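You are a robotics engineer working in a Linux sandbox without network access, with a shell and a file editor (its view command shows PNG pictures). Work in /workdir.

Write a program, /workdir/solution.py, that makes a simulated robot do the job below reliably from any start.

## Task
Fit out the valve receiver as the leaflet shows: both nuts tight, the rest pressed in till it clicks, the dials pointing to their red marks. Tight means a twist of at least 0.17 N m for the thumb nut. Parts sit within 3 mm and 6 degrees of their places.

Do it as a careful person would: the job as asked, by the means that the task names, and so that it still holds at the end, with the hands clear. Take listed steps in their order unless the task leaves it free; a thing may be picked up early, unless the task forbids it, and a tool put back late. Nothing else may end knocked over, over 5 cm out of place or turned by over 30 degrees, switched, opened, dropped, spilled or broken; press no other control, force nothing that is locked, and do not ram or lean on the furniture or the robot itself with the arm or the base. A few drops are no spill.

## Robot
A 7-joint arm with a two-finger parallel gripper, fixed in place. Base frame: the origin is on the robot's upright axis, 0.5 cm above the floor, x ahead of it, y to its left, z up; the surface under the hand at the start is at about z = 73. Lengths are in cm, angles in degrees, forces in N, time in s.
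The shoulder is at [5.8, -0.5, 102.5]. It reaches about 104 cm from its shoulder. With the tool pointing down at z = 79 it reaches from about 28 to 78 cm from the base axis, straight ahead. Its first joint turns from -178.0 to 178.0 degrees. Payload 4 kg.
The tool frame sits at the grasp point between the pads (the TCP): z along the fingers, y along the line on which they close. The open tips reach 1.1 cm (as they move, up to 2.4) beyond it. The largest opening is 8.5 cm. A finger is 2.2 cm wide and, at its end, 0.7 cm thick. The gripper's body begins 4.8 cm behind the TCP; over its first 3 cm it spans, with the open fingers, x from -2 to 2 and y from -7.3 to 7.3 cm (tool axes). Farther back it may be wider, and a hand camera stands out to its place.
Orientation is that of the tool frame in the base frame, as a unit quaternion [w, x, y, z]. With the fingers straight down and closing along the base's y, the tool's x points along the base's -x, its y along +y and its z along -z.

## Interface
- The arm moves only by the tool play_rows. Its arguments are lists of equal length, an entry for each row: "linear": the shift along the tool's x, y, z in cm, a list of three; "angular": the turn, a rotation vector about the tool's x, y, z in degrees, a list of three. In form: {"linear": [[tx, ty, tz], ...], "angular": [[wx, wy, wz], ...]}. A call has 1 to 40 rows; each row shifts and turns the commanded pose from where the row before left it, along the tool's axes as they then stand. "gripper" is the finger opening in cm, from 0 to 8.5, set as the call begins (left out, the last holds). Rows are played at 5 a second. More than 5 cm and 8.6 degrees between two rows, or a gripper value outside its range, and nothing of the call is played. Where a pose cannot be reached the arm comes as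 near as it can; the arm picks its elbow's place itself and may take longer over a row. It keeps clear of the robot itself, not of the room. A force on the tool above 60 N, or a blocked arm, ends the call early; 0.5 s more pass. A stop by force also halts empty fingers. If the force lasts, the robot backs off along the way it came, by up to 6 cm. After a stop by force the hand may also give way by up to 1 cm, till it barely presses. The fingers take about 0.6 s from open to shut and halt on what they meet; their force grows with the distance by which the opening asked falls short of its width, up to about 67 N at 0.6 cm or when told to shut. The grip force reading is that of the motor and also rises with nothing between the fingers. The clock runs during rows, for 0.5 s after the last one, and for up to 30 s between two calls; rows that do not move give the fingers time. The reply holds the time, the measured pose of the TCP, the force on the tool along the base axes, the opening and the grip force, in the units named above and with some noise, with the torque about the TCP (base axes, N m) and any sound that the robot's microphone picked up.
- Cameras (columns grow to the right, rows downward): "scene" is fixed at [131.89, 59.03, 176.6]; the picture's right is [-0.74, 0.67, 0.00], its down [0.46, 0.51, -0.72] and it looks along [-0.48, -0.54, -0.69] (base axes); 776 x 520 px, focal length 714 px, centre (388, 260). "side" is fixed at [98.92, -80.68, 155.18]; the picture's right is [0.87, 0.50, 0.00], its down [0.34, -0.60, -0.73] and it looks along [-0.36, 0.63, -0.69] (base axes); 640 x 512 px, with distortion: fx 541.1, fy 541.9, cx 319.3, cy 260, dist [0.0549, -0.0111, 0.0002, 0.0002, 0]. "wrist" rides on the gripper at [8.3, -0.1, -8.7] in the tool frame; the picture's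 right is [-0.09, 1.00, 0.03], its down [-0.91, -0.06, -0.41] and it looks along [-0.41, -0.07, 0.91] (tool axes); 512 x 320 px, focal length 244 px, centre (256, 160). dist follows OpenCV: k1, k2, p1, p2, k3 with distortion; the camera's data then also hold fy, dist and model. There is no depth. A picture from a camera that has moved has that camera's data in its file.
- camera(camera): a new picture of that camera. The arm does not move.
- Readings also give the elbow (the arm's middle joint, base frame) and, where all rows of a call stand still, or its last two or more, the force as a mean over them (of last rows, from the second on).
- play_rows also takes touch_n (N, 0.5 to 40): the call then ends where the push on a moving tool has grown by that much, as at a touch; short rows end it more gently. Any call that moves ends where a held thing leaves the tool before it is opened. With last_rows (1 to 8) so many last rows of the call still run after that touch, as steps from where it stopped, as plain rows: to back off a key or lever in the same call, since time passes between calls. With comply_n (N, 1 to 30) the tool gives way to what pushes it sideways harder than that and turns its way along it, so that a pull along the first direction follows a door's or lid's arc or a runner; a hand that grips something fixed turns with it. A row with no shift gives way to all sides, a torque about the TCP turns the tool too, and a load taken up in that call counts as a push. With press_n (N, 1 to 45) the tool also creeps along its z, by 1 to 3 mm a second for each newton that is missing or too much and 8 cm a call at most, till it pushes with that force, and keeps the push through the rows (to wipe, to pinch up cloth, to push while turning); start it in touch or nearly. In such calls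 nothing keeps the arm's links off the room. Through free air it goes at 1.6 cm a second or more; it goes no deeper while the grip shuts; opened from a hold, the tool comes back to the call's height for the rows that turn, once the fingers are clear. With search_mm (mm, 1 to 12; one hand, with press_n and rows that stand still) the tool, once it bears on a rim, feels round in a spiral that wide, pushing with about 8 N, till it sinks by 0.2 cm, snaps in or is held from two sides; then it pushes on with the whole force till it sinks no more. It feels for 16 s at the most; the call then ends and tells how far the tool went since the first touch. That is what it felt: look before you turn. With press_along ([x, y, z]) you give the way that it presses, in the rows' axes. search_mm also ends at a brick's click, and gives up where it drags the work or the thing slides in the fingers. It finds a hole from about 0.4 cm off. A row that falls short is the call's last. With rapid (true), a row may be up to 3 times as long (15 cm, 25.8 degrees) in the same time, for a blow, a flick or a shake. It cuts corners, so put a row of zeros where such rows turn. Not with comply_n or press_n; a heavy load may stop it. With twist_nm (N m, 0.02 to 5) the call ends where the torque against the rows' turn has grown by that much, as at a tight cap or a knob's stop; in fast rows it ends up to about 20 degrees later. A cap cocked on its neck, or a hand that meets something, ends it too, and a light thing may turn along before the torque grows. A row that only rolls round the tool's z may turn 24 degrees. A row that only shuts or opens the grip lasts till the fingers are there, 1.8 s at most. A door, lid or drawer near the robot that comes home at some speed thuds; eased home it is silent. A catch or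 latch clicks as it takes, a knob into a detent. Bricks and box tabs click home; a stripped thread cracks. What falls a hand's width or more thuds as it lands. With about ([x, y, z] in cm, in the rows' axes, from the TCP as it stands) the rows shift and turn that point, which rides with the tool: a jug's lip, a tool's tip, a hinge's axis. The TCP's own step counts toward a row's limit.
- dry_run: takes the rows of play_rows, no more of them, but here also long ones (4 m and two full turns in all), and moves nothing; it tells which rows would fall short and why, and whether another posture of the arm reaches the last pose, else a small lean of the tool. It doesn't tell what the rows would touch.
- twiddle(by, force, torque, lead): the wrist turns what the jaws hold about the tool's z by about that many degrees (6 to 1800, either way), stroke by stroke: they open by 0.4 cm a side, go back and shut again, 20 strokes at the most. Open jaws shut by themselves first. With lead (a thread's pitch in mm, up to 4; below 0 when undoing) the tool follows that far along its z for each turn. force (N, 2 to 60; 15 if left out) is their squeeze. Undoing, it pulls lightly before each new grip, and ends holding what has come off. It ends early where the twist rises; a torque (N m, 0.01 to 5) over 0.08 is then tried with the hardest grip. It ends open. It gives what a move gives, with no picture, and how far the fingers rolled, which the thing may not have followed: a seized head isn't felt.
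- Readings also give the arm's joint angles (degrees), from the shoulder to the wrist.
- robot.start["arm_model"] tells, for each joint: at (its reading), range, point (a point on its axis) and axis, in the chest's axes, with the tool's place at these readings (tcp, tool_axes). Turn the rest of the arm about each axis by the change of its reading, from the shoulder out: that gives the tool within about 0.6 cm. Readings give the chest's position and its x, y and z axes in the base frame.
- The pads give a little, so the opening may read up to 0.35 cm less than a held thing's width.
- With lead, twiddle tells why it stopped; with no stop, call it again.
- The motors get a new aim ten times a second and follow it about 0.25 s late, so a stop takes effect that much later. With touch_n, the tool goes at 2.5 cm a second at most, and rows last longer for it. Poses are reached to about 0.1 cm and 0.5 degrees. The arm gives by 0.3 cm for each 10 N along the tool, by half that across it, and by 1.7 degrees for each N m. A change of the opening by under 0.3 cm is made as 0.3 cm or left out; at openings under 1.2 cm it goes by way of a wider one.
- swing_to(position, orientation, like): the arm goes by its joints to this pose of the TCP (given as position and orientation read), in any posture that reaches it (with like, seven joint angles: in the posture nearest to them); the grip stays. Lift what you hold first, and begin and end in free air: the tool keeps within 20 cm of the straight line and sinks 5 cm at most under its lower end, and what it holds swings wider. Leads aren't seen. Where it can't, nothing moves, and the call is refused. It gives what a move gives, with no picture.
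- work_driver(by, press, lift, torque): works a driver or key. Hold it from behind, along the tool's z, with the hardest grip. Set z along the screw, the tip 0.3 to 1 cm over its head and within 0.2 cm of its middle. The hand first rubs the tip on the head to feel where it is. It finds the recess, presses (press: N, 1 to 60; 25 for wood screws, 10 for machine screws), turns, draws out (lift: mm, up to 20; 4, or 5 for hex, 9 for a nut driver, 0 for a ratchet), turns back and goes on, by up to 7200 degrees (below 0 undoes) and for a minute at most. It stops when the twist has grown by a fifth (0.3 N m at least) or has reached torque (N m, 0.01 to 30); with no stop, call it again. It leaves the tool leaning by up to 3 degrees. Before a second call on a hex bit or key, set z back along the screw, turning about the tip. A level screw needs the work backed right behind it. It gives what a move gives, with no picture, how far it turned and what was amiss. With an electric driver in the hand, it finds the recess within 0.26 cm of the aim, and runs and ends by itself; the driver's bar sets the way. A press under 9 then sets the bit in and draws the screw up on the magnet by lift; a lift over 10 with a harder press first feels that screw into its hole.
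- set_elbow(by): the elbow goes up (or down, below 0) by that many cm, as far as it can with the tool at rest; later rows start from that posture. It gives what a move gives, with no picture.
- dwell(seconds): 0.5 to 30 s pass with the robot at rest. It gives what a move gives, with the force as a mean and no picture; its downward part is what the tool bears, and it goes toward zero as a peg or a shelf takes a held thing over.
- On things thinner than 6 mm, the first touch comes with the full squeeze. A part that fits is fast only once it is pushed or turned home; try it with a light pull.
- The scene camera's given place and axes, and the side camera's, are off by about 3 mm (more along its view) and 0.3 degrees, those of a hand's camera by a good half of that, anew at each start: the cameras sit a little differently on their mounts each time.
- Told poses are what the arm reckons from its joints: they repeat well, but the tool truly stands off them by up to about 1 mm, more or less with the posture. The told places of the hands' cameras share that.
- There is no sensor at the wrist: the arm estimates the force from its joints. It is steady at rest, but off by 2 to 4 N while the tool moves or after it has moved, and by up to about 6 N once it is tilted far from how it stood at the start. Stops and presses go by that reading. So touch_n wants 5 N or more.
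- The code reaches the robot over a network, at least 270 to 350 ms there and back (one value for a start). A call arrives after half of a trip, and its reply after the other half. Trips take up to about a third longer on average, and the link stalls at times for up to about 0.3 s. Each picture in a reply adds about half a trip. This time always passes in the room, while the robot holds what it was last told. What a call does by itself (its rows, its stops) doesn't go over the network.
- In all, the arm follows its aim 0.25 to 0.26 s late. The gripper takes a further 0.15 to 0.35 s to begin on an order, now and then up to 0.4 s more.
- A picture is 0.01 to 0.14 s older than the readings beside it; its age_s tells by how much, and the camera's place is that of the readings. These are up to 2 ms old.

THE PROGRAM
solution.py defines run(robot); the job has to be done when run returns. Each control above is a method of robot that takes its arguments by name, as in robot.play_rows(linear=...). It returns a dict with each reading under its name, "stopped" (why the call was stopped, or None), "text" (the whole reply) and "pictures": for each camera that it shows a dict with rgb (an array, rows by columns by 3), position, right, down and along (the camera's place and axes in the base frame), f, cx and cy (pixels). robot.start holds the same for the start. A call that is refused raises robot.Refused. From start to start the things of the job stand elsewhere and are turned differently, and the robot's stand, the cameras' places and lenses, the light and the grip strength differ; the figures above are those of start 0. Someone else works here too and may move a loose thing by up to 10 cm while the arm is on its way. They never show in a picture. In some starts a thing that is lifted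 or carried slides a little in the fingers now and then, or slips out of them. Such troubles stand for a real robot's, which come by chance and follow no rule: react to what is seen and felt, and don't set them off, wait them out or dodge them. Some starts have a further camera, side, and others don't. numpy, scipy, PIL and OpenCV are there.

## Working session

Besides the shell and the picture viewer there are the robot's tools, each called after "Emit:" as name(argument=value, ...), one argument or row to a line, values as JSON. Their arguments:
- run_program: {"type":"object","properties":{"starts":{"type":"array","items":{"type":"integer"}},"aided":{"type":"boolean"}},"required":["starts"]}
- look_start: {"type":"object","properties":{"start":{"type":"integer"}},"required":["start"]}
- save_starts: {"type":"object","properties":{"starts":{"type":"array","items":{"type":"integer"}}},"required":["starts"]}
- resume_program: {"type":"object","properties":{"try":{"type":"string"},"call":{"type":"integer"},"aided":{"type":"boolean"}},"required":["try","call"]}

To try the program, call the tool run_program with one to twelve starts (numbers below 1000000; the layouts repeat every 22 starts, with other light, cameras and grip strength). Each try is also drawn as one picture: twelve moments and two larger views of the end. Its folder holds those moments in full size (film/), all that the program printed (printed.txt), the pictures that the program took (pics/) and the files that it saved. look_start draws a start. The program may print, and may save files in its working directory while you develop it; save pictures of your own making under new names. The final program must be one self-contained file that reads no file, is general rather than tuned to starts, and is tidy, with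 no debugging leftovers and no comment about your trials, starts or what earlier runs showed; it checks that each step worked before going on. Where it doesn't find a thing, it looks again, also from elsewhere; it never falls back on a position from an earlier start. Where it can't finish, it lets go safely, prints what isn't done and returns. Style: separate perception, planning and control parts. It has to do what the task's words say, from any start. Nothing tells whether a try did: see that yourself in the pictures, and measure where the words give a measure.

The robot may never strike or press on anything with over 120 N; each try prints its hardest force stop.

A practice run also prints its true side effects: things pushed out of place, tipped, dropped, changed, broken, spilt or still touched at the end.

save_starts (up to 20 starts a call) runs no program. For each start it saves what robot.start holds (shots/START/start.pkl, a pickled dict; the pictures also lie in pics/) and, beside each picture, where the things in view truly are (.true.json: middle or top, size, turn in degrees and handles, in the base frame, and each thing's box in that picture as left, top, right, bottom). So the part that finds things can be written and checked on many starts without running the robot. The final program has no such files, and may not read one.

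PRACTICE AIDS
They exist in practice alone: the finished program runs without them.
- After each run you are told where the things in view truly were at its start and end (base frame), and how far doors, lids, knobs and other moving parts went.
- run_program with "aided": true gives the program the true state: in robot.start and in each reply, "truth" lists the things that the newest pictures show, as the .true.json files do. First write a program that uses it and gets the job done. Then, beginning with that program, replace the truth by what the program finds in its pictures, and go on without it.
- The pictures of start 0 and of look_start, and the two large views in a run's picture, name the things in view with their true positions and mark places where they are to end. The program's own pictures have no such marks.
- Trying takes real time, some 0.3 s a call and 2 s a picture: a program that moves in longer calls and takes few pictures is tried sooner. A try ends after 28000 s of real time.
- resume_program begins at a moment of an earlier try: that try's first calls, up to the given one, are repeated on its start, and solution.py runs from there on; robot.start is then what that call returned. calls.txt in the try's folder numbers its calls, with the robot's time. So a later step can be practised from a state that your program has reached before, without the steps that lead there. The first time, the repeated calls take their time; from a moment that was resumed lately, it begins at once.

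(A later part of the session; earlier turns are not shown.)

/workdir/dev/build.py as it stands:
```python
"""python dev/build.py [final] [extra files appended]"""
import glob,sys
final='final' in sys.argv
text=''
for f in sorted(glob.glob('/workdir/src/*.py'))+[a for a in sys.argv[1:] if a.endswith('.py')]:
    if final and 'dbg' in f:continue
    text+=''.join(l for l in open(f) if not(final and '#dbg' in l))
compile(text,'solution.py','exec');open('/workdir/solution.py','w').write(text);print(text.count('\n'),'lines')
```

```bash
cd /workdir && grep -n "" runs/032_start63/log.txt | sed -n '/attempt 2 call 69/,/attempt 3 call 90/p' | cut -c1-260
```

```text
72:== orange coil attempt 2 call 69 t 136 cpu 22 wall 140
73:   . 70 137.8 play_ {'n': 3, 'd': [1.05, -0.49, -5.91]} p [73.8, 28.67, 85.79] F [-0.8, 0.6, 0.4] T [0.05, -0.13, -0.2] g 6.01 0.1 q [18, 72, -3, 16, -8, 88, 72] 
74:   . 71 140.3 swing {} p [73.7, 28.02, 86.5] F [-2.4, 0.7, 0.3] T [0.04, -0.25, -0.44] g 6.01 0.1 q [15, 70, 0, 22, -17, 85, 46] 
75:   . 72 143.7 play_ {'n': 7, 'd': [-1.49, 0.98, 5.73], 'touch_n': 12} p [73.6, 28.09, 80.46] F [-0.8, 0.9, 2.1] T [-0.1, -0.14, -0.12] g 6.01 0.1 q [15, 72, -1, 29, -17, 77, 48] 
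76:   . 74 145.9 play_ {'n': 3, 'd': [1.49, -1.01, -5.72]} p [73.57, 28.08, 86.48] F [1.7, 1.8, 0.8] T [-0.15, 0.34, -0.18] g 6.01 0.1 q [15, 70, -1, 23, -17, 84, 46] 
77:   . 75 150.6 swing {} p [72.96, 30.02, 86.69] F [-2.0, 0.1, -1.7] T [0.23, -0.37, -0.04] g 6.01 0.0 q [31, 65, 1, 32, 16, 77, 117] 
78:   . 76 153.9 play_ {'n': 7, 'd': [1.77, 0.29, 5.78], 'touch_n': 12} p [73.06, 29.98, 80.56] F [-2.7, 2.8, 0.0] T [-0.31, -0.32, -0.04] g 6.01 0.1 q [31, 68, 1, 36, 16, 69, 115] 
79:board [-0.09  0.03  0.06] support 0.56
80:refit 1.10 search 1.10
81:d005_inspect_orangecoil q 1.08 true-est [-0.01  0.06  0.04] tilt 91/90 yaw 5.0/5
82:   relay 3.5 [ 64.96 -33.29  76.22] [-0.  0.  1.] True
83:plan relay 4.5 lean 50.0 [-0.4  -0.    2.16] 5.9 orange coil back 0.0
84:   . 78 157.8 play_ {'n': 2, 'd': [0.0, 0.0, 0.0], 'gripper': 5.9} p [73.06, 29.98, 80.59] F [-2.81, 2.36, -0.13] T [-0.26, -0.33, -0.04] g 6.01 0.0 q [31, 68, 1, 37, 16, 69, 115] 
85:   . 79 159.6 play_ {'n': 4, 'd': [-2.71, -0.38, -8.57]} p [73.11, 29.97, 89.49] F [-0.9, -1.7, -1.0] T [0.32, -0.22, -0.08] g 6.01 0.0 q [31, 65, 0, 28, 16, 81, 118] 
86:   . 80 162.3 swing {} p [70.91, 29.09, 84.19] F [0.5, -1.1, 0.0] T [0.28, 0.06, -0.3] g 6.01 0.0 q [16, 68, -2, 29, -15, 82, 109] 
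87:   . 81 165.1 swing {} p [74.48, 27.27, 88.67] F [-2.2, 1.2, 0.5] T [0.01, 0.05, -0.67] g 6.01 0.0 q [2, 72, -2, 30, -48, 83, 101] 
88:   . 82 170.0 play_ {'n': 10, 'd': [-6.9, 0.05, 5.81], 'touch_n': 12} p [74.54, 27.29, 79.72] F [-1.0, -2.7, 1.7] T [0.13, 0.09, -0.42] g 6.01 0.0 q [2, 79, -4, 32, -48, 77, 107] 
89:hover shift [0.01 0.03 0.02]
90:d006_hover_orangecoil q 1.07 true-est [-0.03  0.03  0.04] tilt 91/90 yaw 5.0/5
91:   . 84 173.1 play_ {'n': 8, 'd': [-2.36, -0.01, 1.99], 'touch_n': 7} p [74.52, 27.31, 76.52] F [0.2, -0.5, 0.2] T [0.21, 0.14, -0.28] g 6.01 0.1 q [2, 82, -4, 30, -48, 76, 108] 
92:   . 85 174.8 play_ {'n': 2, 'd': [0.0, 0.0, 0.0], 'gripper': 3.8} p [74.55, 27.33, 76.62] F [-1.83, -1.88, 0.19] T [0.38, -0.04, -0.57] g 4.07 16.0 q [2, 82, -4, 30, -48, 76, 108] 
93:width 4.07 for 4.1 arrived True
94:   . 86 177.1 play_ {'n': 7, 'd': [2.31, -0.0, -1.91], 'touch_n': 25} p [74.5, 27.36, 79.54] F [-0.6, -2.8, 0.9] T [0.3, 0.07, -0.47] g 4.07 16.0 q [2, 79, -4, 32, -47, 77, 107] 
95:hold q 0.99 [-0.01  0.   -0.01] [ 0.11  1.43 -0.34] other 0.98 [-0.04 -0.    0.04] [ 0.26  1.93 -0.3 ] 
96:d007_lifted_orangecoil q 1.02 true-est [-0.01  0.04 -0.09] tilt 91/92 yaw 5.0/5
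97:laying 0.6   [78.25 21.8  75.25] [0. 1. 0.]
98:   . 88 181.2 play_ {'n': 3, 'd': [4.62, -0.01, -3.83]} p [74.59, 27.28, 85.57] F [-1.7, -0.2, 0.1] T [0.2, -0.03, -0.59] g 4.07 16.2 q [2, 75, -4, 31, -48, 81, 103] 
99:   . 89 185.1 swing {} p [74.87, 35.14, 87.17] F [1.0, -0.1, -1.1] T [0.35, 0.29, -0.24] g 3.76 0.0 q [4, 58, -19, 69, -49, 32, 93] {'stopped': 'the held thing left the tool', 'heard': 'thud', 'WANTED': array([ 26.,  44.,   0.,  95., -79., -20.,  60.])}
100:   . 90 187.0 play_ {'n': 2, 'd': [0.0, 0.0, 0.0], 'gripper': 0.0} p [74.94, 35.03, 87.11] F [-0.31, -2.7, 0.11] T [0.25, 0.27, -0.18] g 0.0 45.4 q [4, 58, -19, 69, -49, 32, 93] 
101:TROUBLE it slipped out of the fingers
102:== orange coil attempt 3 call 90 t 187 cpu 26 wall 182
```

```bash
cd /workdir && grep -n "" runs/032_start57/log.txt | sed -n '1,/attempt 1 call 124/p' | cut -c1-230 | grep -v "^[0-9]*:   [a-z]" | head -60; grep -n WANTED runs/032_start57/log.txt | cut -c1-260
```

```text
1:   . 3 4.1 swing {} p [68.72, 13.68, 110.61] F [-0.5, -0.2, 1.6] T [-0.17, -0.07, -0.02] g 8.51 0.0 q [0, 33, -1, 58, -25, 73, 98] 
2:   . 5 6.3 swing {} p [58.2, 24.75, 111.08] F [0.5, 0.1, 2.8] T [-0.07, 0.16, -0.01] g 8.51 0.0 q [13, 29, -2, 60, -20, 81, 110] 
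3:   . 7 8.6 swing {} p [51.1, 26.85, 110.13] F [1.7, 0.9, 3.3] T [-0.15, 0.16, 0.07] g 8.51 0.1 q [11, 24, 0, 76, -36, 79, 121] 
4:   . 9 10.5 swing {} p [43.72, 35.99, 109.82] F [2.1, 0.2, 0.5] T [0.11, 0.18, 0.2] g 8.51 0.1 q [22, 23, 0, 81, -40, 77, 112] 
5:   . 11 13.0 swing {} p [36.3, 47.73, 109.59] F [1.1, -0.4, 0.5] T [0.07, 0.17, 0.14] g 8.51 0.0 q [35, 26, -4, 76, -39, 73, 93] 
6:   . 13 15.3 swing {} p [25.39, 59.56, 109.72] F [-0.1, -0.3, 1.4] T [0.21, 0.05, -0.08] g 8.51 0.1 q [53, 38, -3, 56, -37, 82, 103] 
7:cabinet q 1.4269244447484386
8:   . 15 20.8 swing {} p [29.7, 72.21, 94.74] F [1.3, -1.5, 1.7] T [0.17, 0.21, -0.02] g 8.51 0.1 q [62, 56, 2, 41, -28, 67, 101] 
9:   . 17 22.9 swing {} p [22.65, 65.67, 95.5] F [-0.2, 0.1, 1.5] T [0.11, -0.04, -0.09] g 8.51 0.0 q [65, 52, 2, 47, -26, 78, 92] 
10:   . 19 24.8 swing {} p [15.78, 59.12, 94.62] F [0.2, 0.2, 2.0] T [0.13, -0.16, -0.08] g 8.51 0.2 q [66, 50, -3, 54, -24, 85, 84] 
11:   . 21 26.9 swing {} p [24.48, 50.26, 95.06] F [-1.3, 1.2, 1.9] T [-0.01, -0.09, 0.0] g 8.51 0.2 q [59, 42, -1, 65, -17, 84, 93] 
12:   . 23 29.1 swing {} p [34.22, 55.92, 95.39] F [0.2, -0.9, 1.2] T [0.14, 0.06, -0.2] g 8.51 0.1 q [52, 48, 1, 54, -26, 80, 105] 
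13:   . 25 31.3 swing {} p [38.95, 64.45, 95.2] F [1.1, 0.0, -0.1] T [0.05, 0.19, 0.06] g 8.51 0.1 q [55, 53, 0, 44, -20, 70, 103] 
14:   . 27 33.3 swing {} p [50.38, 54.68, 95.15] F [-1.1, 0.6, 1.3] T [-0.07, 0.02, -0.19] g 8.51 0.0 q [41, 54, -2, 43, -20, 75, 115] 
15:   . 29 35.4 swing {} p [45.59, 46.14, 95.48] F [-0.4, 1.2, 2.9] T [-0.13, -0.05, 0.04] g 8.51 0.1 q [38, 51, 0, 50, -24, 88, 116] 
16:   . 31 37.5 swing {} p [55.68, 35.0, 95.38] F [1.0, 0.1, 1.3] T [-0.02, 0.18, 0.11] g 8.51 0.1 q [22, 45, -2, 61, -24, 76, 104] 
17:   . 33 39.5 swing {} p [62.7, 41.61, 94.2] F [-0.7, 0.8, 1.5] T [-0.23, -0.12, -0.08] g 8.51 0.1 q [21, 53, -2, 53, -35, 68, 114] 
18:   . 35 41.9 swing {} p [72.34, 31.25, 93.81] F [1.4, 0.9, 2.5] T [-0.12, 0.25, 0.08] g 8.51 0.0 q [11, 53, 0, 56, -42, 61, 100] 
19:   . 37 44.1 swing {} p [65.2, 24.57, 95.39] F [1.0, 0.7, 2.9] T [-0.19, 0.22, -0.08] g 8.51 0.0 q [10, 44, -2, 63, -25, 67, 88] 
20:   . 39 46.1 swing {} p [58.43, 18.17, 95.49] F [0.8, 0.9, 2.4] T [-0.05, 0.2, 0.02] g 8.51 0.0 q [12, 39, 1, 68, -14, 76, 83] 
21:   . 41 48.0 swing {} p [67.0, 9.19, 95.58] F [0.2, -1.2, -0.6] T [0.25, 0.08, 0.03] g 8.51 0.1 q [3, 44, -1, 58, -9, 75, 90] 
22:   . 43 50.8 swing {} p [73.79, 19.77, 95.51] F [-0.3, 0.7, 1.4] T [-0.13, -0.1, -0.15] g 8.51 0.0 q [12, 51, -1, 45, -9, 72, 82] 
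23:   . 45 53.6 swing {} p [80.81, 26.26, 94.82] F [1.8, -0.5, 0.5] T [0.12, 0.09, 0.18] g 8.51 0.1 q [11, 60, -2, 33, -21, 67, 88] 
38:   . 47 72.8 swing {} p [88.75, 20.78, 93.87] F [-0.3, 3.9, 0.4] T [-0.61, -0.03, -0.22] g 8.51 0.0 q [5, 66, -1, 26, -28, 60, 66] 
39:   . 49 75.8 swing {} p [82.68, 5.96, 94.53] F [0.1, 0.8, -0.4] T [0.07, 0.12, 0.04] g 8.51 0.0 q [-5, 63, 0, 27, -25, 77, 36] 
40:   . 51 78.2 swing {} p [72.77, -11.23, 93.31] F [1.4, 1.3, 2.3] T [-0.21, 0.37, 0.14] g 8.51 0.1 q [-21, 56, 2, 44, -28, 81, 26] 
41:   . 53 82.5 swing {} p [59.09, 2.58, 93.94] F [-0.1, -1.0, 2.4] T [0.16, -0.02, -0.06] g 8.51 0.0 q [-4, 32, 2, 86, -16, 59, -15] 
42:   . 55 85.1 swing {} p [70.82, 14.9, 93.18] F [-0.8, 0.2, 1.0] T [-0.01, -0.11, -0.11] g 8.51 0.1 q [2, 46, -1, 65, -27, 60, 8] 
43:   . 57 88.0 swing {} p [77.85, 31.39, 94.06] F [-0.6, 1.4, 1.0] T [-0.26, 0.0, -0.11] g 8.51 0.1 q [17, 51, 0, 56, -22, 45, 21] 
44:   . 59 91.7 swing {} p [68.75, 46.09, 95.19] F [0.2, 0.2, 0.4] T [0.06, -0.04, -0.03] g 8.51 0.0 q [32, 61, 1, 26, -11, 75, -2] 
45:   . 61 94.8 swing {} p [60.95, 30.8, 94.03] F [1.8, 2.5, 0.0] T [-0.29, 0.3, -0.01] g 8.51 0.2 q [23, 45, 0, 60, -14, 71, -16] 
46:   . 63 98.1 swing {} p [44.9, 22.63, 95.69] F [0.2, -0.1, 1.5] T [0.17, 0.14, -0.05] g 8.51 0.1 q [35, 20, 0, 101, 9, 53, -38] 
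47:   . 65 101.8 swing {} p [27.23, 37.27, 95.51] F [1.3, 1.2, 0.4] T [-0.19, 0.13, -0.03] g 8.51 0.0 q [67, 15, -2, 109, 16, 46, -16] 
48:   . 67 104.4 swing {} p [31.31, 50.84, 93.45] F [0.1, -0.5, 1.0] T [0.1, -0.14, 0.07] g 8.51 0.1 q [76, 30, -1, 96, 39, 43, -9] 
49:   . 69 107.5 swing {} p [46.4, 62.51, 94.65] F [0.6, 1.3, 1.3] T [-0.24, 0.15, -0.02] g 8.51 0.0 q [63, 48, -2, 58, 24, 51, -11] 
50:   . 71 110.2 swing {} p [32.27, 74.52, 94.71] F [2.4, -0.2, 1.5] T [0.05, 0.37, 0.16] g 8.51 0.1 q [79, 62, 0, 30, 24, 71, -19] 
51:   . 73 113.2 swing {} p [15.76, 62.98, 95.65] F [-0.1, 0.9, 0.4] T [-0.13, 0.15, -0.12] g 8.51 0.2 q [100, 47, 1, 65, 41, 72, -46] 
52:   . 74 115.2 play_ {'n': 4, 'd': [-1.0, -1.67, 2.31], 'touch_n': 12} p [15.75, 63.12, 92.57] F [0.1, -0.3, 2.1] T [-0.05, 0.08, 0.07] g 8.51 0.0 q [100, 49, 2, 67, 42, 69, -48] 
53:   . 76 116.8 play_ {'n': 2, 'd': [1.05, 1.61, -2.3]} p [15.71, 63.06, 95.61] F [1.3, 2.4, 0.1] T [-0.24, -0.04, -0.35] g 8.51 0.1 q [100, 47, 1, 65, 41, 72, -46] 
54:   . swing_to REFUSED it found no way there; nothing moved
55:   . 78 118.7 swing {} p [8.66, 56.55, 95.58] F [2.0, 1.7, 1.1] T [-0.11, 0.37, -0.31] g 8.51 0.0 q [108, 41, 1, 77, 41, 72, -56] 
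56:   . swing_to REFUSED it found no way there; nothing moved
57:   . swing_to REFUSED it found no way there; nothing moved
58:   . swing_to REFUSED it found no way there; nothing moved
59:!swing by rows
60:   . 82 121.0 play_ {'n': 1, 'd': [-1.96, -0.3, -1.03]} p [7.39, 54.78, 95.48] F [1.9, 1.0, 2.4] T [-0.15, 0.38, -0.2] g 8.51 0.1 q [106, 40, -5, 80, 44, 74, -60] 
61:   . swing_to REFUSED it found no way there; nothing moved
62:!swing by rows
63:   . 84 122.8 play_ {'n': 1, 'd': [-2.04, -0.25, -1.18]} p [5.94, 52.91, 95.56] F [2.3, 2.5, 1.0] T [-0.31, 0.39, -0.19] g 8.51 0.0 q [105, 39, -11, 83, 47, 76, -65] 
64:   . swing_to REFUSED it found no way there; nothing moved
65:   . swing_to REFUSED it found no way there; nothing moved
66:!swing by rows
67:   . 87 124.9 play_ {'n': 1, 'd': [-2.01, -0.21, -0.92]} p [4.66, 51.08, 95.46] F [0.9, 2.0, 1.3] T [-0.29, 0.34, -0.11] g 8.51 0.1 q [104, 38, -17, 85, 49, 79, -69] 
68:   . swing_to REFUSED it found no way there; nothing moved
69:!swing by rows
70:   . 89 126.2 play_ {'n': 1, 'd': [-2.08, 0.25, -0.98]} p [3.71, 48.91, 95.65] F [2.0, 3.0, 1.1] T [-0.32, 0.17, -0.27] g 8.51 0.1 q [102, 37, -21, 88, 50, 80, -74] 
71:   . 90 128.2 play_ {'n': 4, 'd': [-1.0, -1.64, 2.33], 'touch_n': 12} p [3.71, 49.02, 92.63] F [1.1, 1.1, 1.5] T [-0.18, 0.13, -0.09] g 8.51 0.1 q [103, 39, -21, 90, 52, 77, -76] 
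72:   . 92 129.8 play_ {'n': 2, 'd': [1.05, 1.61, -2.3]} p [3.7, 48.95, 95.63] F [0.6, 2.3, 0.3] T [-0.36, -0.02, -0.27] g 8.51 0.0 q [102, 37, -21, 88, 50, 80, -73] 
73:   . swing_to REFUSED it found no way there; nothing moved
74:   . swing_to REFUSED it found no way there; nothing moved
125:   . 125 161.5 swing {} p [73.39, 62.51, 103.85] F [2.5, 3.0, -0.8] T [-0.06, -0.01, -0.19] g 8.51 0.1 q [42, 54, 0, 58, 76, -2, -39] {'WANTED': array([ 42.,  54.,  -0.,  58.,  85.,  -1., -49.])}
```

```bash
cd /workdir && python dev/build.py final && python dev/lint.py; cp solution.py tmp/solution_033.py; rm -rf tmp/src_run033; cp -r src tmp/src_run033; grep -n "dbg\|log(" solution.py | head
```

```text
2746 lines
odd attrs {'play_rows', 'Refused', 'equations', 'swing_to', 'query'}
long lines []
```

Emit:
run_program(
  starts=[308,310,312,314,315,317,319,323,324,325,328,329],
)

```text
start 308: the program ran to its end; ended at 2775 s after 1321 calls; force stops 0; side effects: none; picture: runs/033_start308/film.png
truly, at the start (base frame, cm): receiver cabinet middle [72.7, -12.8, 77.3], turned -1.0 degrees; iron transformer middle [44.2, 14.6, 75.8], turned 85.0 degrees; red valve middle [45.3, -51.8, 74.9], turned -165.0 degrees; gold valve middle [75.4, -44.2, 74.6], turned -7.0 degrees; silver valve middle [46.0, -32.1, 75.4], turned -178.0 degrees; green tuning coil middle [56.8, -45.0, 77.6], turned 90.0 degrees; orange tuning coil middle [59.0, -31.3, 74.5], turned 77.0 degrees; plug-in condenser middle [60.0, -48.1, 74.5], turned -62.0 degrees; plug-in condenser middle [45.3, -44.6, 74.5], turned -168.0 degrees; tuning dial middle [63.9, -0.8, 74.9], turned -63.0 degrees; tuning dial middle [64.2, 21.4, 74.9], turned -78.0 degrees; pilot light middle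 [46.2, -37.2, 74.5], turned 4.0 degrees; thumb nut middle [54.3, -2.2, 74.7], turned 46.0 degrees; thumb nut middle [58.4, 12.4, 74.7], turned 175.0 degrees; loudspeaker horn middle [53.9, 5.8, 77.0], turned 79.0 degrees; receiver leaflet middle [34.2, -14.1, 86.3], turned 90.0 degrees
truly, at the end (base frame, cm): receiver cabinet middle [73.4, -12.9, 77.2], turned 0.0 degrees; iron transformer middle [85.5, -12.8, 80.7], turned 0.0 degrees; red valve middle [68.3, -7.9, 83.7], turned 180.0 degrees; gold valve middle [73.7, -8.0, 83.5], turned -90.0 degrees; silver valve middle [79.1, -8.0, 83.3], turned 180.0 degrees; green tuning coil middle [62.2, -6.9, 83.4], turned 0.0 degrees; orange tuning coil middle [62.2, -10.9, 82.8], turned 0.0 degrees; plug-in condenser middle [76.4, -12.3, 81.0], turned 0.0 degrees; plug-in condenser middle [70.8, -12.3, 81.2], turned 1.0 degrees; tuning dial middle [68.4, -17.2, 80.6], turned 1.0 degrees; tuning dial middle [75.3, -17.2, 80.3], turned 1.0 degrees; pilot light middle [80.7, -17.2, 80.9], turned 144.0 degrees; thumb nut middle [85.4, -17.8, 79.9], turned 27.0 degrees; thumb nut middle [85.4, -8.0, 79.9], turned 103.0 degrees; loudspeaker horn middle [61.9, -17.8, 85.5], turned 0.0 degrees; teal project board middle [56.4, -14.0, 75.5], turned 90.0 degrees
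Setback with the thumb nut: it is not between the fingers.

start 310: the program ran to its end; ended at 10263 s after 3983 calls; force stops 0; side effects: wireless nut0 on the floor; wireless nut1 on the floor; picture: runs/033_start310/film.png
truly, at the start (base frame, cm): receiver cabinet middle [70.9, -8.3, 77.7], turned -15.0 degrees; iron transformer middle [41.9, 23.5, 75.7], turned 174.0 degrees; red valve middle [53.6, -46.5, 75.0], turned -46.0 degrees; gold valve middle [46.1, -56.5, 75.0], turned -21.0 degrees; silver valve middle [48.9, -27.4, 78.5], turned 90.0 degrees; green tuning coil middle [55.8, -39.2, 78.0], turned 90.0 degrees; orange tuning coil middle [60.2, -28.8, 75.5], turned 173.0 degrees; plug-in condenser middle [60.4, -37.4, 74.9], turned 125.0 degrees; plug-in condenser middle [62.5, 26.7, 74.9], turned 29.0 degrees; tuning dial middle [66.8, 10.9, 75.2], turned -75.0 degrees; tuning dial middle [62.5, 21.7, 75.2], turned 46.0 degrees; pilot light middle [59.1, -44.5, 74.1], turned 101.0 degrees; thumb nut middle [58.9, 8.7, 75.1], turned -81.0 degrees; thumb nut middle [66.5, -35.9, 75.1], turned -92.0 degrees; loudspeaker horn middle [51.0, 6.3, 77.4], turned 1.0 degrees; receiver leaflet middle [33.1, -8.4, 86.7], turned 90.0 degrees
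truly, at the end (base frame, cm): receiver cabinet middle [71.9, -8.3, 77.6], turned -15.0 degrees; iron transformer middle [83.4, -11.3, 81.1], turned -15.0 degrees; red valve middle [68.1, -2.2, 84.0], turned 75.0 degrees; gold valve middle [73.3, -3.5, 83.8], turned 165.0 degrees; silver valve middle [78.6, -4.9, 83.6], turned -15.0 degrees; green tuning coil middle [62.6, 0.3, 83.6], turned -13.0 degrees; orange tuning coil middle [61.6, -3.5, 83.1], turned -13.0 degrees; plug-in condenser middle [72.1, 18.6, 74.1], turned 180.0 degrees; plug-in condenser middle [71.9, 26.2, 74.1], turned -150.0 degrees; tuning dial middle [66.0, -11.2, 81.0], turned -13.0 degrees; tuning dial middle [72.6, -12.9, 80.7], turned -15.0 degrees; pilot light middle [60.2, -44.5, 74.1], turned 97.0 degrees; thumb nut middle [140.2, -27.1, 1.1], turned 144.0 degrees; thumb nut middle [157.0, -26.3, 1.1], turned -170.0 degrees; loudspeaker horn middle [59.6, -10.1, 85.9], turned -15.0 degrees; teal project board middle [55.8, -8.4, 75.8], turned 90.0 degrees
it has moved.
Setback with the condenser: it did not go home.
Setback with the condenser: it has moved.
Setback with the condenser: it has moved.
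Setback with the condenser: the fingers did not get hold of it.
Setback with the condenser: it has moved.
Setback with the condenser: it has moved.
Setback with the condenser: it has moved.
Setback with the condenser: the cabinet is not where it was.
Setback with the condenser: it has moved.
Setback with the condenser: it has moved.
Setback with the condenser: it has moved.
Setback with the condenser: it slipped out of the fingers.
Setback with the condenser: it has moved.
Setback with the condenser: the fingers did not get hold of it.
Setback with the pilot light: the fingers did not get hold of it.
Setback with the pilot light: it is not where it seemed to be.
Setback with the pilot light: it has moved.
Setback with the pilot light: it has moved.
Setback with the pilot light: it has moved.
Setback with the pilot light: there is no way to take it.
Setback with the pilot light: the fingers did not get hold of it.
Setback with the pilot light: the fingers did not get hold of it.
Setback with the pilot light: it has moved.
Setback with the pilot light: it has moved.
Setback with the pilot light: it has moved.
Setback with the pilot light: it slipped out of the fingers.
Setback with the pilot light: it has moved.
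Setback with the pilot light: it has moved.
Setback with the pilot light: it has moved.
Setback with the green coil: it has moved.
Setback with the green coil: it slipped out of the fingers.
Setback with the green coil: it slipped out of the fingers.
Setback with the green coil: it has moved.
Setback with the gold valve: it has moved.
Setback with the gold valve: it has moved.
Setback with the silver valve: it has moved.
Setback with the silver valve: it has moved.
Setback with the horn: the fingers did not get hold of it.
Setback with the horn: it has moved.
Setback with the horn: it slipped out of the fingers.
Setback with the horn: it has moved.
Setback with the horn: it has moved.
Setback with the horn: it has moved.
Setback with the horn: it has moved.
Setback with the horn: it did not go home.
Setback with the horn: it did not go home.
The thumb nut is not done: it is nowhere to be seen.
The thumb nut is not done: it is nowhere to be seen.
The condenser is not done: it slipped out of the fingers.
The condenser is not done: the fingers did not get hold of it.
The pilot light is not done: it has moved.

start 312: the program ran to its end; ended at 2240 s after 969 calls; force stops 0; side effects: none; picture: runs/033_start312/film.png
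truly, at the start (base frame, cm): receiver cabinet middle [62.6, 41.1, 78.6], turned -174.0 degrees; iron transformer middle [26.9, 53.7, 77.2], turned 25.0 degrees; red valve middle [61.2, 2.3, 76.3], turned -26.0 degrees; gold valve middle [85.1, 7.7, 76.0], turned 143.0 degrees; silver valve middle [58.0, 16.4, 79.3], turned 129.0 degrees; green tuning coil middle [70.1, 11.8, 78.8], turned -51.0 degrees; orange tuning coil middle [68.3, 22.4, 76.9], turned 16.0 degrees; plug-in condenser middle [72.1, 26.2, 75.8], turned -33.0 degrees; plug-in condenser middle [73.7, 5.4, 75.1], turned 41.0 degrees; tuning dial middle [47.7, 52.0, 76.2], turned -57.0 degrees; tuning dial middle [34.0, 68.5, 75.5], turned 94.0 degrees; pilot light middle [77.1, 21.5, 75.6], turned 14.0 degrees; thumb nut middle [41.1, 47.4, 76.0], turned 128.0 degrees; thumb nut middle [19.8, 44.3, 75.3], turned 5.0 degrees; loudspeaker horn middle [37.7, 43.0, 78.3], turned 11.0 degrees; receiver leaflet middle [34.1, 20.4, 87.7], turned 129.0 degrees
truly, at the end (base frame, cm): receiver cabinet middle [63.5, 41.9, 78.5], turned -174.0 degrees; iron transformer middle [52.6, 40.9, 82.6], turned 6.0 degrees; red valve middle [69.4, 38.0, 84.4], turned 96.0 degrees; gold valve middle [64.2, 37.5, 84.6], turned -84.0 degrees; silver valve middle [59.1, 36.9, 84.7], turned -174.0 degrees; green tuning coil middle [75.0, 37.7, 83.7], turned 6.0 degrees; orange tuning coil middle [74.6, 41.4, 83.1], turned -174.0 degrees; plug-in condenser middle [66.3, 41.8, 82.1], turned -173.0 degrees; plug-in condenser middle [61.1, 41.2, 82.3], turned -173.0 degrees; tuning dial middle [68.0, 46.6, 81.3], turned -175.0 degrees; tuning dial middle [61.5, 45.9, 81.5], turned -173.0 degrees; pilot light middle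 [56.5, 45.4, 82.4], turned 156.0 degrees; thumb nut middle [52.0, 45.4, 81.8], turned 116.0 degrees; thumb nut middle [53.0, 36.2, 82.0], turned -8.0 degrees; loudspeaker horn middle [74.3, 48.0, 85.5], turned -174.0 degrees; teal project board middle [51.8, 34.7, 76.8], turned 129.0 degrees

start 314: the program ran to its end; ended at 3252 s after 1384 calls; force stops 0; side effects: none; picture: runs/033_start314/film.png
truly, at the start (base frame, cm): receiver cabinet middle [45.2, 47.0, 78.2], turned 136.0 degrees; iron transformer middle [20.8, 61.7, 76.8], turned 150.0 degrees; red valve middle [58.1, 31.4, 78.9], turned 36.0 degrees; gold valve middle [61.0, 10.2, 75.6], turned -165.0 degrees; silver valve middle [52.4, 27.0, 78.9], turned -129.0 degrees; green tuning coil middle [65.1, 24.2, 78.4], turned 138.0 degrees; orange tuning coil middle [70.2, 18.9, 74.8], turned -131.0 degrees; plug-in condenser middle [52.9, 22.3, 75.5], turned -9.0 degrees; plug-in condenser middle [74.1, 32.3, 74.9], turned 124.0 degrees; tuning dial middle [34.8, 61.6, 75.8], turned 150.0 degrees; tuning dial middle [16.0, 76.9, 75.1], turned -150.0 degrees; pilot light middle [62.2, 35.4, 76.6], turned 130.0 degrees; thumb nut middle [29.8, 44.6, 75.6], turned 116.0 degrees; thumb nut middle [27.9, 60.5, 75.6], turned -149.0 degrees; loudspeaker horn middle [23.8, 52.9, 80.1], turned -132.0 degrees; receiver leaflet middle [28.3, 27.3, 87.3], turned 138.0 degrees
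truly, at the end (base frame, cm): receiver cabinet middle [45.8, 47.5, 78.2], turned 137.0 degrees; iron transformer middle [37.7, 55.2, 81.9], turned 137.0 degrees; red valve middle [46.3, 40.7, 84.2], turned 47.0 degrees; gold valve middle [42.6, 44.1, 84.1], turned -133.0 degrees; silver valve middle [39.0, 47.6, 84.2], turned 137.0 degrees; green tuning coil middle [49.8, 36.0, 83.6], turned -43.0 degrees; orange tuning coil middle [52.3, 38.7, 83.1], turned 137.0 degrees; plug-in condenser middle [43.5, 48.8, 81.9], turned 136.0 degrees; plug-in condenser middle [47.3, 45.3, 81.9], turned 137.0 degrees; tuning dial middle [52.1, 47.1, 81.2], turned 137.0 degrees; tuning dial middle [47.4, 51.6, 81.2], turned 136.0 degrees; pilot light middle [43.7, 55.0, 82.0], turned 151.0 degrees; thumb nut middle [34.5, 51.7, 81.2], turned 121.0 degrees; thumb nut middle [40.9, 58.5, 81.2], turned 127.0 degrees; loudspeaker horn middle [57.1, 43.2, 85.6], turned 137.0 degrees; teal project board middle [43.8, 44.1, 76.4], turned 138.0 degrees
Setback with the transformer: it has moved.
Setback with the pilot light: it has moved.
Setback with the pilot light: it has moved.
Setback with the pilot light: it has moved.
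Setback with the pilot light: it has moved.
Setback with the pilot light: it has moved.
Setback with the orange coil: it slipped out of the fingers.
Setback with the orange coil: it slipped out of the fingers.
Setback with the orange coil: it slipped out of the fingers.
Setback with the green coil: it did not go home.
Setback with the green coil: it slipped out of the fingers.
Setback with the green coil: it slipped out of the fingers.

start 315: the simulator could not run this start; take another

start 317: the simulator could not run this start; take another

start 319: the program ran to its end; ended at 2663 s after 1186 calls; force stops 0; side effects: none; picture: runs/033_start319/film.png
truly, at the start (base frame, cm): receiver cabinet middle [66.0, -22.9, 77.7], turned -12.0 degrees; iron transformer middle [53.7, 10.9, 76.1], turned 78.0 degrees; red valve middle [49.2, -69.1, 74.9], turned -42.0 degrees; gold valve middle [64.4, -51.2, 75.6], turned -53.0 degrees; silver valve middle [52.0, -42.0, 75.7], turned -34.0 degrees; green tuning coil middle [54.3, -53.5, 77.9], turned 86.0 degrees; orange tuning coil middle [41.2, -52.5, 74.5], turned -126.0 degrees; plug-in condenser middle [58.0, -51.9, 74.8], turned 155.0 degrees; plug-in condenser middle [66.5, -59.6, 74.6], turned -14.0 degrees; tuning dial middle [68.6, -2.0, 75.1], turned 156.0 degrees; tuning dial middle [65.0, 7.3, 75.1], turned 136.0 degrees; pilot light middle [60.9, -44.1, 74.8], turned 102.0 degrees; thumb nut middle [62.4, -9.3, 75.0], turned -39.0 degrees; thumb nut middle [63.0, 11.9, 75.0], turned 69.0 degrees; loudspeaker horn middle [58.0, -1.1, 77.3], turned -100.0 degrees; purple t-shirt middle [49.7, 27.2, 76.6], its own corners (two of the hem, then the upper outer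 ends) [[57.3, 26.9, 73.4], [50.5, 27.0, 73.4], [46.6, 36.8, 73.4], [55.5, 18.6, 73.4]], the middle of its top edge [40.1, 30.0, 73.6], 21% lying open
truly, at the end (base frame, cm): receiver cabinet middle [66.3, -23.0, 77.7], turned -12.0 degrees; iron transformer middle [78.0, -25.6, 81.7], turned -12.0 degrees; red valve middle [62.1, -17.1, 84.1], turned 78.0 degrees; gold valve middle [67.4, -18.1, 84.1], turned 78.0 degrees; silver valve middle [72.8, -19.2, 84.1], turned 168.0 degrees; green tuning coil middle [56.3, -14.7, 83.5], turned 168.0 degrees; orange tuning coil middle [55.5, -18.6, 82.9], turned -12.0 degrees; plug-in condenser middle [69.2, -23.0, 81.6], turned -12.0 degrees; plug-in condenser middle [63.7, -21.8, 81.6], turned -12.0 degrees; tuning dial middle [60.3, -26.1, 80.9], turned -12.0 degrees; tuning dial middle [67.2, -27.6, 80.9], turned -13.0 degrees; pilot light middle [72.4, -28.8, 81.8], turned -113.0 degrees; thumb nut middle [79.1, -20.6, 80.9], turned -104.0 degrees; thumb nut middle [77.0, -30.4, 80.9], turned 63.0 degrees; loudspeaker horn middle [53.6, -25.3, 85.7], turned -12.0 degrees; receiver leaflet middle [33.0, -21.3, 86.5], turned 87.0 degrees
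Setback with the condenser: the fingers did not get hold of it.
Setback with the condenser: it has moved.
Setback with the pilot light: it slipped out of the fingers.

start 323: the program ran to its end; ended at 2684 s after 1169 calls; force stops 0; side effects: none; picture: runs/033_start323/film.png
truly, at the start (base frame, cm): receiver cabinet middle [61.1, 28.8, 78.1], turned 21.0 degrees; iron transformer middle [38.0, 47.8, 76.6], turned -44.0 degrees; red valve middle [68.3, -2.4, 76.2], turned -160.0 degrees; gold valve middle [67.8, 4.3, 78.8], turned -51.0 degrees; silver valve middle [63.8, 7.6, 78.8], turned 43.0 degrees; green tuning coil middle [76.0, 4.5, 78.3], turned -53.0 degrees; orange tuning coil middle [71.5, 7.2, 75.4], turned -60.0 degrees; plug-in condenser middle [75.9, 10.1, 75.3], turned -73.0 degrees; plug-in condenser middle [79.3, 21.5, 74.6], turned -16.0 degrees; tuning dial middle [52.4, 45.3, 75.7], turned -176.0 degrees; tuning dial middle [37.3, 61.2, 75.0], turned -165.0 degrees; pilot light middle [83.6, 10.2, 75.4], turned 8.0 degrees; thumb nut middle [50.9, 50.5, 75.5], turned 27.0 degrees; thumb nut middle [46.5, 53.6, 75.5], turned -91.0 degrees; loudspeaker horn middle [39.4, 39.0, 80.0], turned -141.0 degrees; receiver leaflet middle [41.1, 11.9, 87.2], turned 130.0 degrees
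truly, at the end (base frame, cm): receiver cabinet middle [61.5, 29.0, 78.1], turned 20.0 degrees; iron transformer middle [72.0, 32.7, 81.8], turned 20.0 degrees; red valve middle [55.1, 31.5, 84.1], turned -160.0 degrees; gold valve middle [59.9, 33.3, 84.0], turned 110.0 degrees; silver valve middle [64.8, 35.0, 84.0], turned 110.0 degrees; green tuning coil middle [49.4, 30.5, 83.5], turned -160.0 degrees; orange tuning coil middle [50.7, 27.0, 82.9], turned -160.0 degrees; plug-in condenser middle [63.7, 30.4, 81.7], turned -160.0 degrees; plug-in condenser middle [58.8, 28.6, 81.7], turned 20.0 degrees; tuning dial middle [58.3, 23.5, 81.1], turned 20.0 degrees; tuning dial middle [64.4, 25.7, 81.1], turned 20.0 degrees; pilot light middle [69.1, 27.4, 81.9], turned 151.0 degrees; thumb nut middle [73.5, 28.4, 81.1], turned -48.0 degrees; thumb nut middle [70.3, 37.1, 81.1], turned 78.0 degrees; loudspeaker horn middle [52.7, 20.8, 85.5], turned 22.0 degrees; receiver leaflet middle [41.1, 11.9, 87.2], turned 130.0 degrees
Setback with the orange coil: it slipped out of the fingers.
Setback with the orange coil: it slipped out of the fingers.
Setback with the orange coil: it slipped out of the fingers.
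Setback with the orange coil: it slipped out of the fingers.

start 324: the program ran to its end; ended at 2126 s after 931 calls; force stops 0; side effects: none; picture: runs/033_start324/film.png
truly, at the start (base frame, cm): receiver cabinet middle [72.1, -13.6, 76.9], turned 163.0 degrees; iron transformer middle [58.3, 15.3, 75.5], turned -99.0 degrees; red valve middle [54.6, -32.7, 75.1], turned 16.0 degrees; gold valve middle [50.2, -37.2, 77.7], turned -99.0 degrees; silver valve middle [51.9, -49.6, 74.5], turned -3.0 degrees; green tuning coil middle [56.3, -42.7, 77.2], turned 86.0 degrees; orange tuning coil middle [61.9, -45.4, 76.6], turned -132.0 degrees; plug-in condenser middle [44.8, -38.9, 73.7], turned -94.0 degrees; plug-in condenser middle [68.0, -31.7, 74.2], turned -73.0 degrees; tuning dial middle [68.0, 2.1, 74.6], turned 57.0 degrees; tuning dial middle [67.8, 23.8, 73.9], turned 117.0 degrees; pilot light middle [61.1, -38.2, 74.3], turned 148.0 degrees; thumb nut middle [58.4, 2.5, 74.4], turned 130.0 degrees; thumb nut middle [61.1, 8.0, 74.4], turned 1.0 degrees; loudspeaker horn middle [53.3, 7.4, 78.9], turned 176.0 degrees; receiver leaflet middle [35.9, -11.7, 86.1], turned 86.0 degrees
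truly, at the end (base frame, cm): receiver cabinet middle [72.4, -16.5, 76.9], turned 144.0 degrees; iron transformer middle [63.7, -9.9, 81.0], turned -36.0 degrees; red valve middle [74.0, -23.2, 82.7], turned -36.0 degrees; gold valve middle [70.0, -20.2, 82.9], turned 54.0 degrees; silver valve middle [65.8, -17.3, 83.1], turned 144.0 degrees; green tuning coil middle [78.0, -27.3, 82.0], turned 144.0 degrees; orange tuning coil middle [80.2, -24.3, 81.4], turned -36.0 degrees; plug-in condenser middle [74.3, -18.5, 80.4], turned 144.0 degrees; plug-in condenser middle [70.1, -15.4, 80.6], turned 144.0 degrees; tuning dial middle [73.6, -12.2, 79.8], turned 143.0 degrees; tuning dial middle [78.8, -16.0, 79.6], turned 144.0 degrees; pilot light middle [69.6, -9.3, 80.7], turned 150.0 degrees; thumb nut middle [60.8, -13.6, 80.3], turned 82.0 degrees; thumb nut middle [66.3, -6.2, 80.1], turned 129.0 degrees; loudspeaker horn middle [84.4, -19.3, 83.8], turned 144.0 degrees; teal project board middle [58.4, -13.6, 75.2], turned 86.0 degrees
Setback with the pilot light: it slipped out of the fingers.
Setback with the red valve: it slipped out of the fingers.

start 325: the program ran to its end; ended at 2149 s after 927 calls; force stops 0; side effects: none; picture: runs/033_start325/film.png
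truly, at the start (base frame, cm): receiver cabinet middle [65.2, -23.4, 78.6], turned -173.0 degrees; iron transformer middle [48.0, 12.9, 77.1], turned 65.0 degrees; red valve middle [44.6, -55.3, 76.2], turned -6.0 degrees; gold valve middle [45.6, -43.8, 79.3], turned -95.0 degrees; silver valve middle [39.9, -45.0, 76.3], turned 86.0 degrees; green tuning coil middle [51.6, -49.4, 78.7], turned 85.0 degrees; orange tuning coil middle [39.3, -55.4, 75.1], turned -110.0 degrees; plug-in condenser middle [62.3, -51.3, 75.8], turned 178.0 degrees; plug-in condenser middle [56.5, -41.9, 75.8], turned 97.0 degrees; tuning dial middle [68.0, -8.4, 75.8], turned 56.0 degrees; tuning dial middle [62.3, 15.2, 75.4], turned -142.0 degrees; pilot light middle [57.8, -57.8, 75.1], turned -56.0 degrees; thumb nut middle [60.3, -9.5, 76.0], turned -95.0 degrees; thumb nut middle [58.6, 1.3, 76.0], turned -29.0 degrees; loudspeaker horn middle [49.5, 0.7, 80.5], turned 175.0 degrees; receiver leaflet middle [31.8, -18.3, 87.7], turned 85.0 degrees
truly, at the end (base frame, cm): receiver cabinet middle [64.8, -23.6, 78.6], turned -175.0 degrees; iron transformer middle [53.8, -24.6, 82.3], turned 5.0 degrees; red valve middle [70.3, -27.8, 84.5], turned 95.0 degrees; gold valve middle [65.2, -28.1, 84.5], turned -85.0 degrees; silver valve middle [60.2, -28.6, 84.5], turned -175.0 degrees; green tuning coil middle [76.0, -28.1, 83.9], turned -175.0 degrees; orange tuning coil middle [75.7, -24.4, 83.4], turned -174.0 degrees; plug-in condenser middle [62.3, -24.4, 82.2], turned 5.0 degrees; plug-in condenser middle [67.5, -23.9, 82.2], turned 5.0 degrees; tuning dial middle [62.8, -19.7, 81.5], turned -174.0 degrees; tuning dial middle [69.2, -19.1, 81.5], turned -175.0 degrees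; pilot light middle [57.8, -20.1, 82.3], turned 79.0 degrees; thumb nut middle [54.2, -29.2, 81.5], turned -134.0 degrees; thumb nut middle [53.4, -20.0, 81.5], turned -53.0 degrees; loudspeaker horn middle [75.4, -17.9, 85.9], turned -174.0 degrees; teal project board middle [54.3, -20.4, 76.7], turned 85.0 degrees

start 328: the program ran to its end; ended at 2163 s after 936 calls; force stops 0; side effects: none; picture: runs/033_start328/film.png
truly, at the start (base frame, cm): receiver cabinet middle [77.8, 4.1, 77.1], turned 114.0 degrees; iron transformer middle [57.4, 40.2, 75.9], turned -80.0 degrees; red valve middle [43.5, -16.4, 74.7], turned 159.0 degrees; gold valve middle [71.3, -24.6, 75.2], turned -58.0 degrees; silver valve middle [48.8, -9.0, 75.5], turned 147.0 degrees; green tuning coil middle [57.6, -17.5, 77.4], turned 76.0 degrees; orange tuning coil middle [46.0, -23.0, 74.3], turned -96.0 degrees; plug-in condenser middle [72.2, -16.8, 73.8], turned 17.0 degrees; plug-in condenser middle [55.8, -10.7, 74.5], turned -111.0 degrees; tuning dial middle [68.1, 30.0, 74.9], turned 130.0 degrees; tuning dial middle [65.1, 50.6, 74.2], turned -122.0 degrees; pilot light middle [63.9, -27.0, 73.8], turned -122.0 degrees; thumb nut middle [58.9, 34.3, 74.7], turned -30.0 degrees; thumb nut middle [43.5, 44.3, 74.0], turned -155.0 degrees; loudspeaker horn middle [52.8, 31.4, 79.4], turned 179.0 degrees; receiver leaflet middle [36.5, 11.1, 86.4], turned 90.0 degrees
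truly, at the end (base frame, cm): receiver cabinet middle [78.1, 4.2, 77.1], turned 114.0 degrees; iron transformer middle [73.7, 14.7, 81.1], turned 114.0 degrees; red valve middle [76.1, -2.6, 83.3], turned -156.0 degrees; gold valve middle [74.1, 2.2, 83.4], turned -156.0 degrees; silver valve middle [71.9, 7.1, 83.4], turned 114.0 degrees; green tuning coil middle [77.6, -8.3, 82.7], turned 114.0 degrees; orange tuning coil middle [81.1, -6.7, 82.0], turned 114.0 degrees; plug-in condenser middle [76.6, 6.4, 80.9], turned 114.0 degrees; plug-in condenser middle [78.8, 1.5, 80.8], turned 114.0 degrees; tuning dial middle [84.1, 1.4, 80.0], turned 112.0 degrees; tuning dial middle [81.4, 7.5, 80.1], turned 113.0 degrees; pilot light middle [79.3, 12.2, 80.9], turned -133.0 degrees; thumb nut middle [69.2, 12.7, 80.5], turned -27.0 degrees; thumb nut middle [77.9, 16.6, 80.2], turned 104.0 degrees; loudspeaker horn middle [87.4, -4.4, 84.4], turned 114.0 degrees; teal project board middle [59.4, 10.1, 75.5], turned 89.0 degrees

start 329: the program ran to its end; ended at 2163 s after 974 calls; force stops 0; side effects: none; picture: runs/033_start329/film.png
truly, at the start (base frame, cm): receiver cabinet middle [55.9, 32.6, 78.5], turned 131.0 degrees; iron transformer middle [26.8, 48.0, 76.9], turned 149.0 degrees; red valve middle [80.4, 23.4, 75.7], turned 13.0 degrees; gold valve middle [80.1, 0.2, 75.7], turned -47.0 degrees; silver valve middle [72.9, 14.5, 76.5], turned 0.0 degrees; green tuning coil middle [72.5, 4.6, 78.5], turned -65.0 degrees; orange tuning coil middle [69.5, -7.3, 75.2], turned -146.0 degrees; plug-in condenser middle [73.7, -2.9, 75.1], turned 171.0 degrees; plug-in condenser middle [81.7, 14.2, 75.6], turned 140.0 degrees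; tuning dial middle [46.4, 51.6, 76.0], turned -43.0 degrees; tuning dial middle [31.8, 58.9, 75.6], turned -42.0 degrees; pilot light middle [41.6, 30.7, 75.6], turned -165.0 degrees; thumb nut middle [43.1, 45.6, 75.8], turned 102.0 degrees; thumb nut middle [33.2, 54.4, 75.8], turned -89.0 degrees; loudspeaker horn middle [35.0, 41.2, 80.5], turned -139.0 degrees; receiver leaflet middle [38.5, 12.9, 87.4], turned 130.0 degrees
truly, at the end (base frame, cm): receiver cabinet middle [56.1, 32.8, 78.5], turned 131.0 degrees; iron transformer middle [48.3, 41.6, 82.4], turned -49.0 degrees; red valve middle [55.9, 25.6, 84.7], turned -49.0 degrees; gold valve middle [52.4, 29.6, 84.7], turned 131.0 degrees; silver valve middle [49.0, 33.7, 84.7], turned 131.0 degrees; green tuning coil middle [59.1, 20.4, 84.1], turned -49.0 degrees; orange tuning coil middle [62.0, 23.0, 83.6], turned -49.0 degrees; plug-in condenser middle [53.8, 34.5, 82.3], turned 131.0 degrees; plug-in condenser middle [57.4, 30.3, 82.3], turned 131.0 degrees; tuning dial middle [62.6, 31.8, 81.6], turned 131.0 degrees; tuning dial middle [58.2, 36.9, 81.6], turned 131.0 degrees; pilot light middle [54.7, 40.9, 82.4], turned -91.0 degrees; thumb nut middle [44.7, 38.4, 81.6], turned -24.0 degrees; thumb nut middle [52.1, 44.8, 81.6], turned -69.0 degrees; loudspeaker horn middle [67.4, 27.1, 86.3], turned 131.0 degrees; teal project board middle [54.5, 29.5, 76.5], turned 131.0 degrees
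Setback with the condenser: no clear way for the arm.
Setback with the condenser: no clear way for the arm.
```

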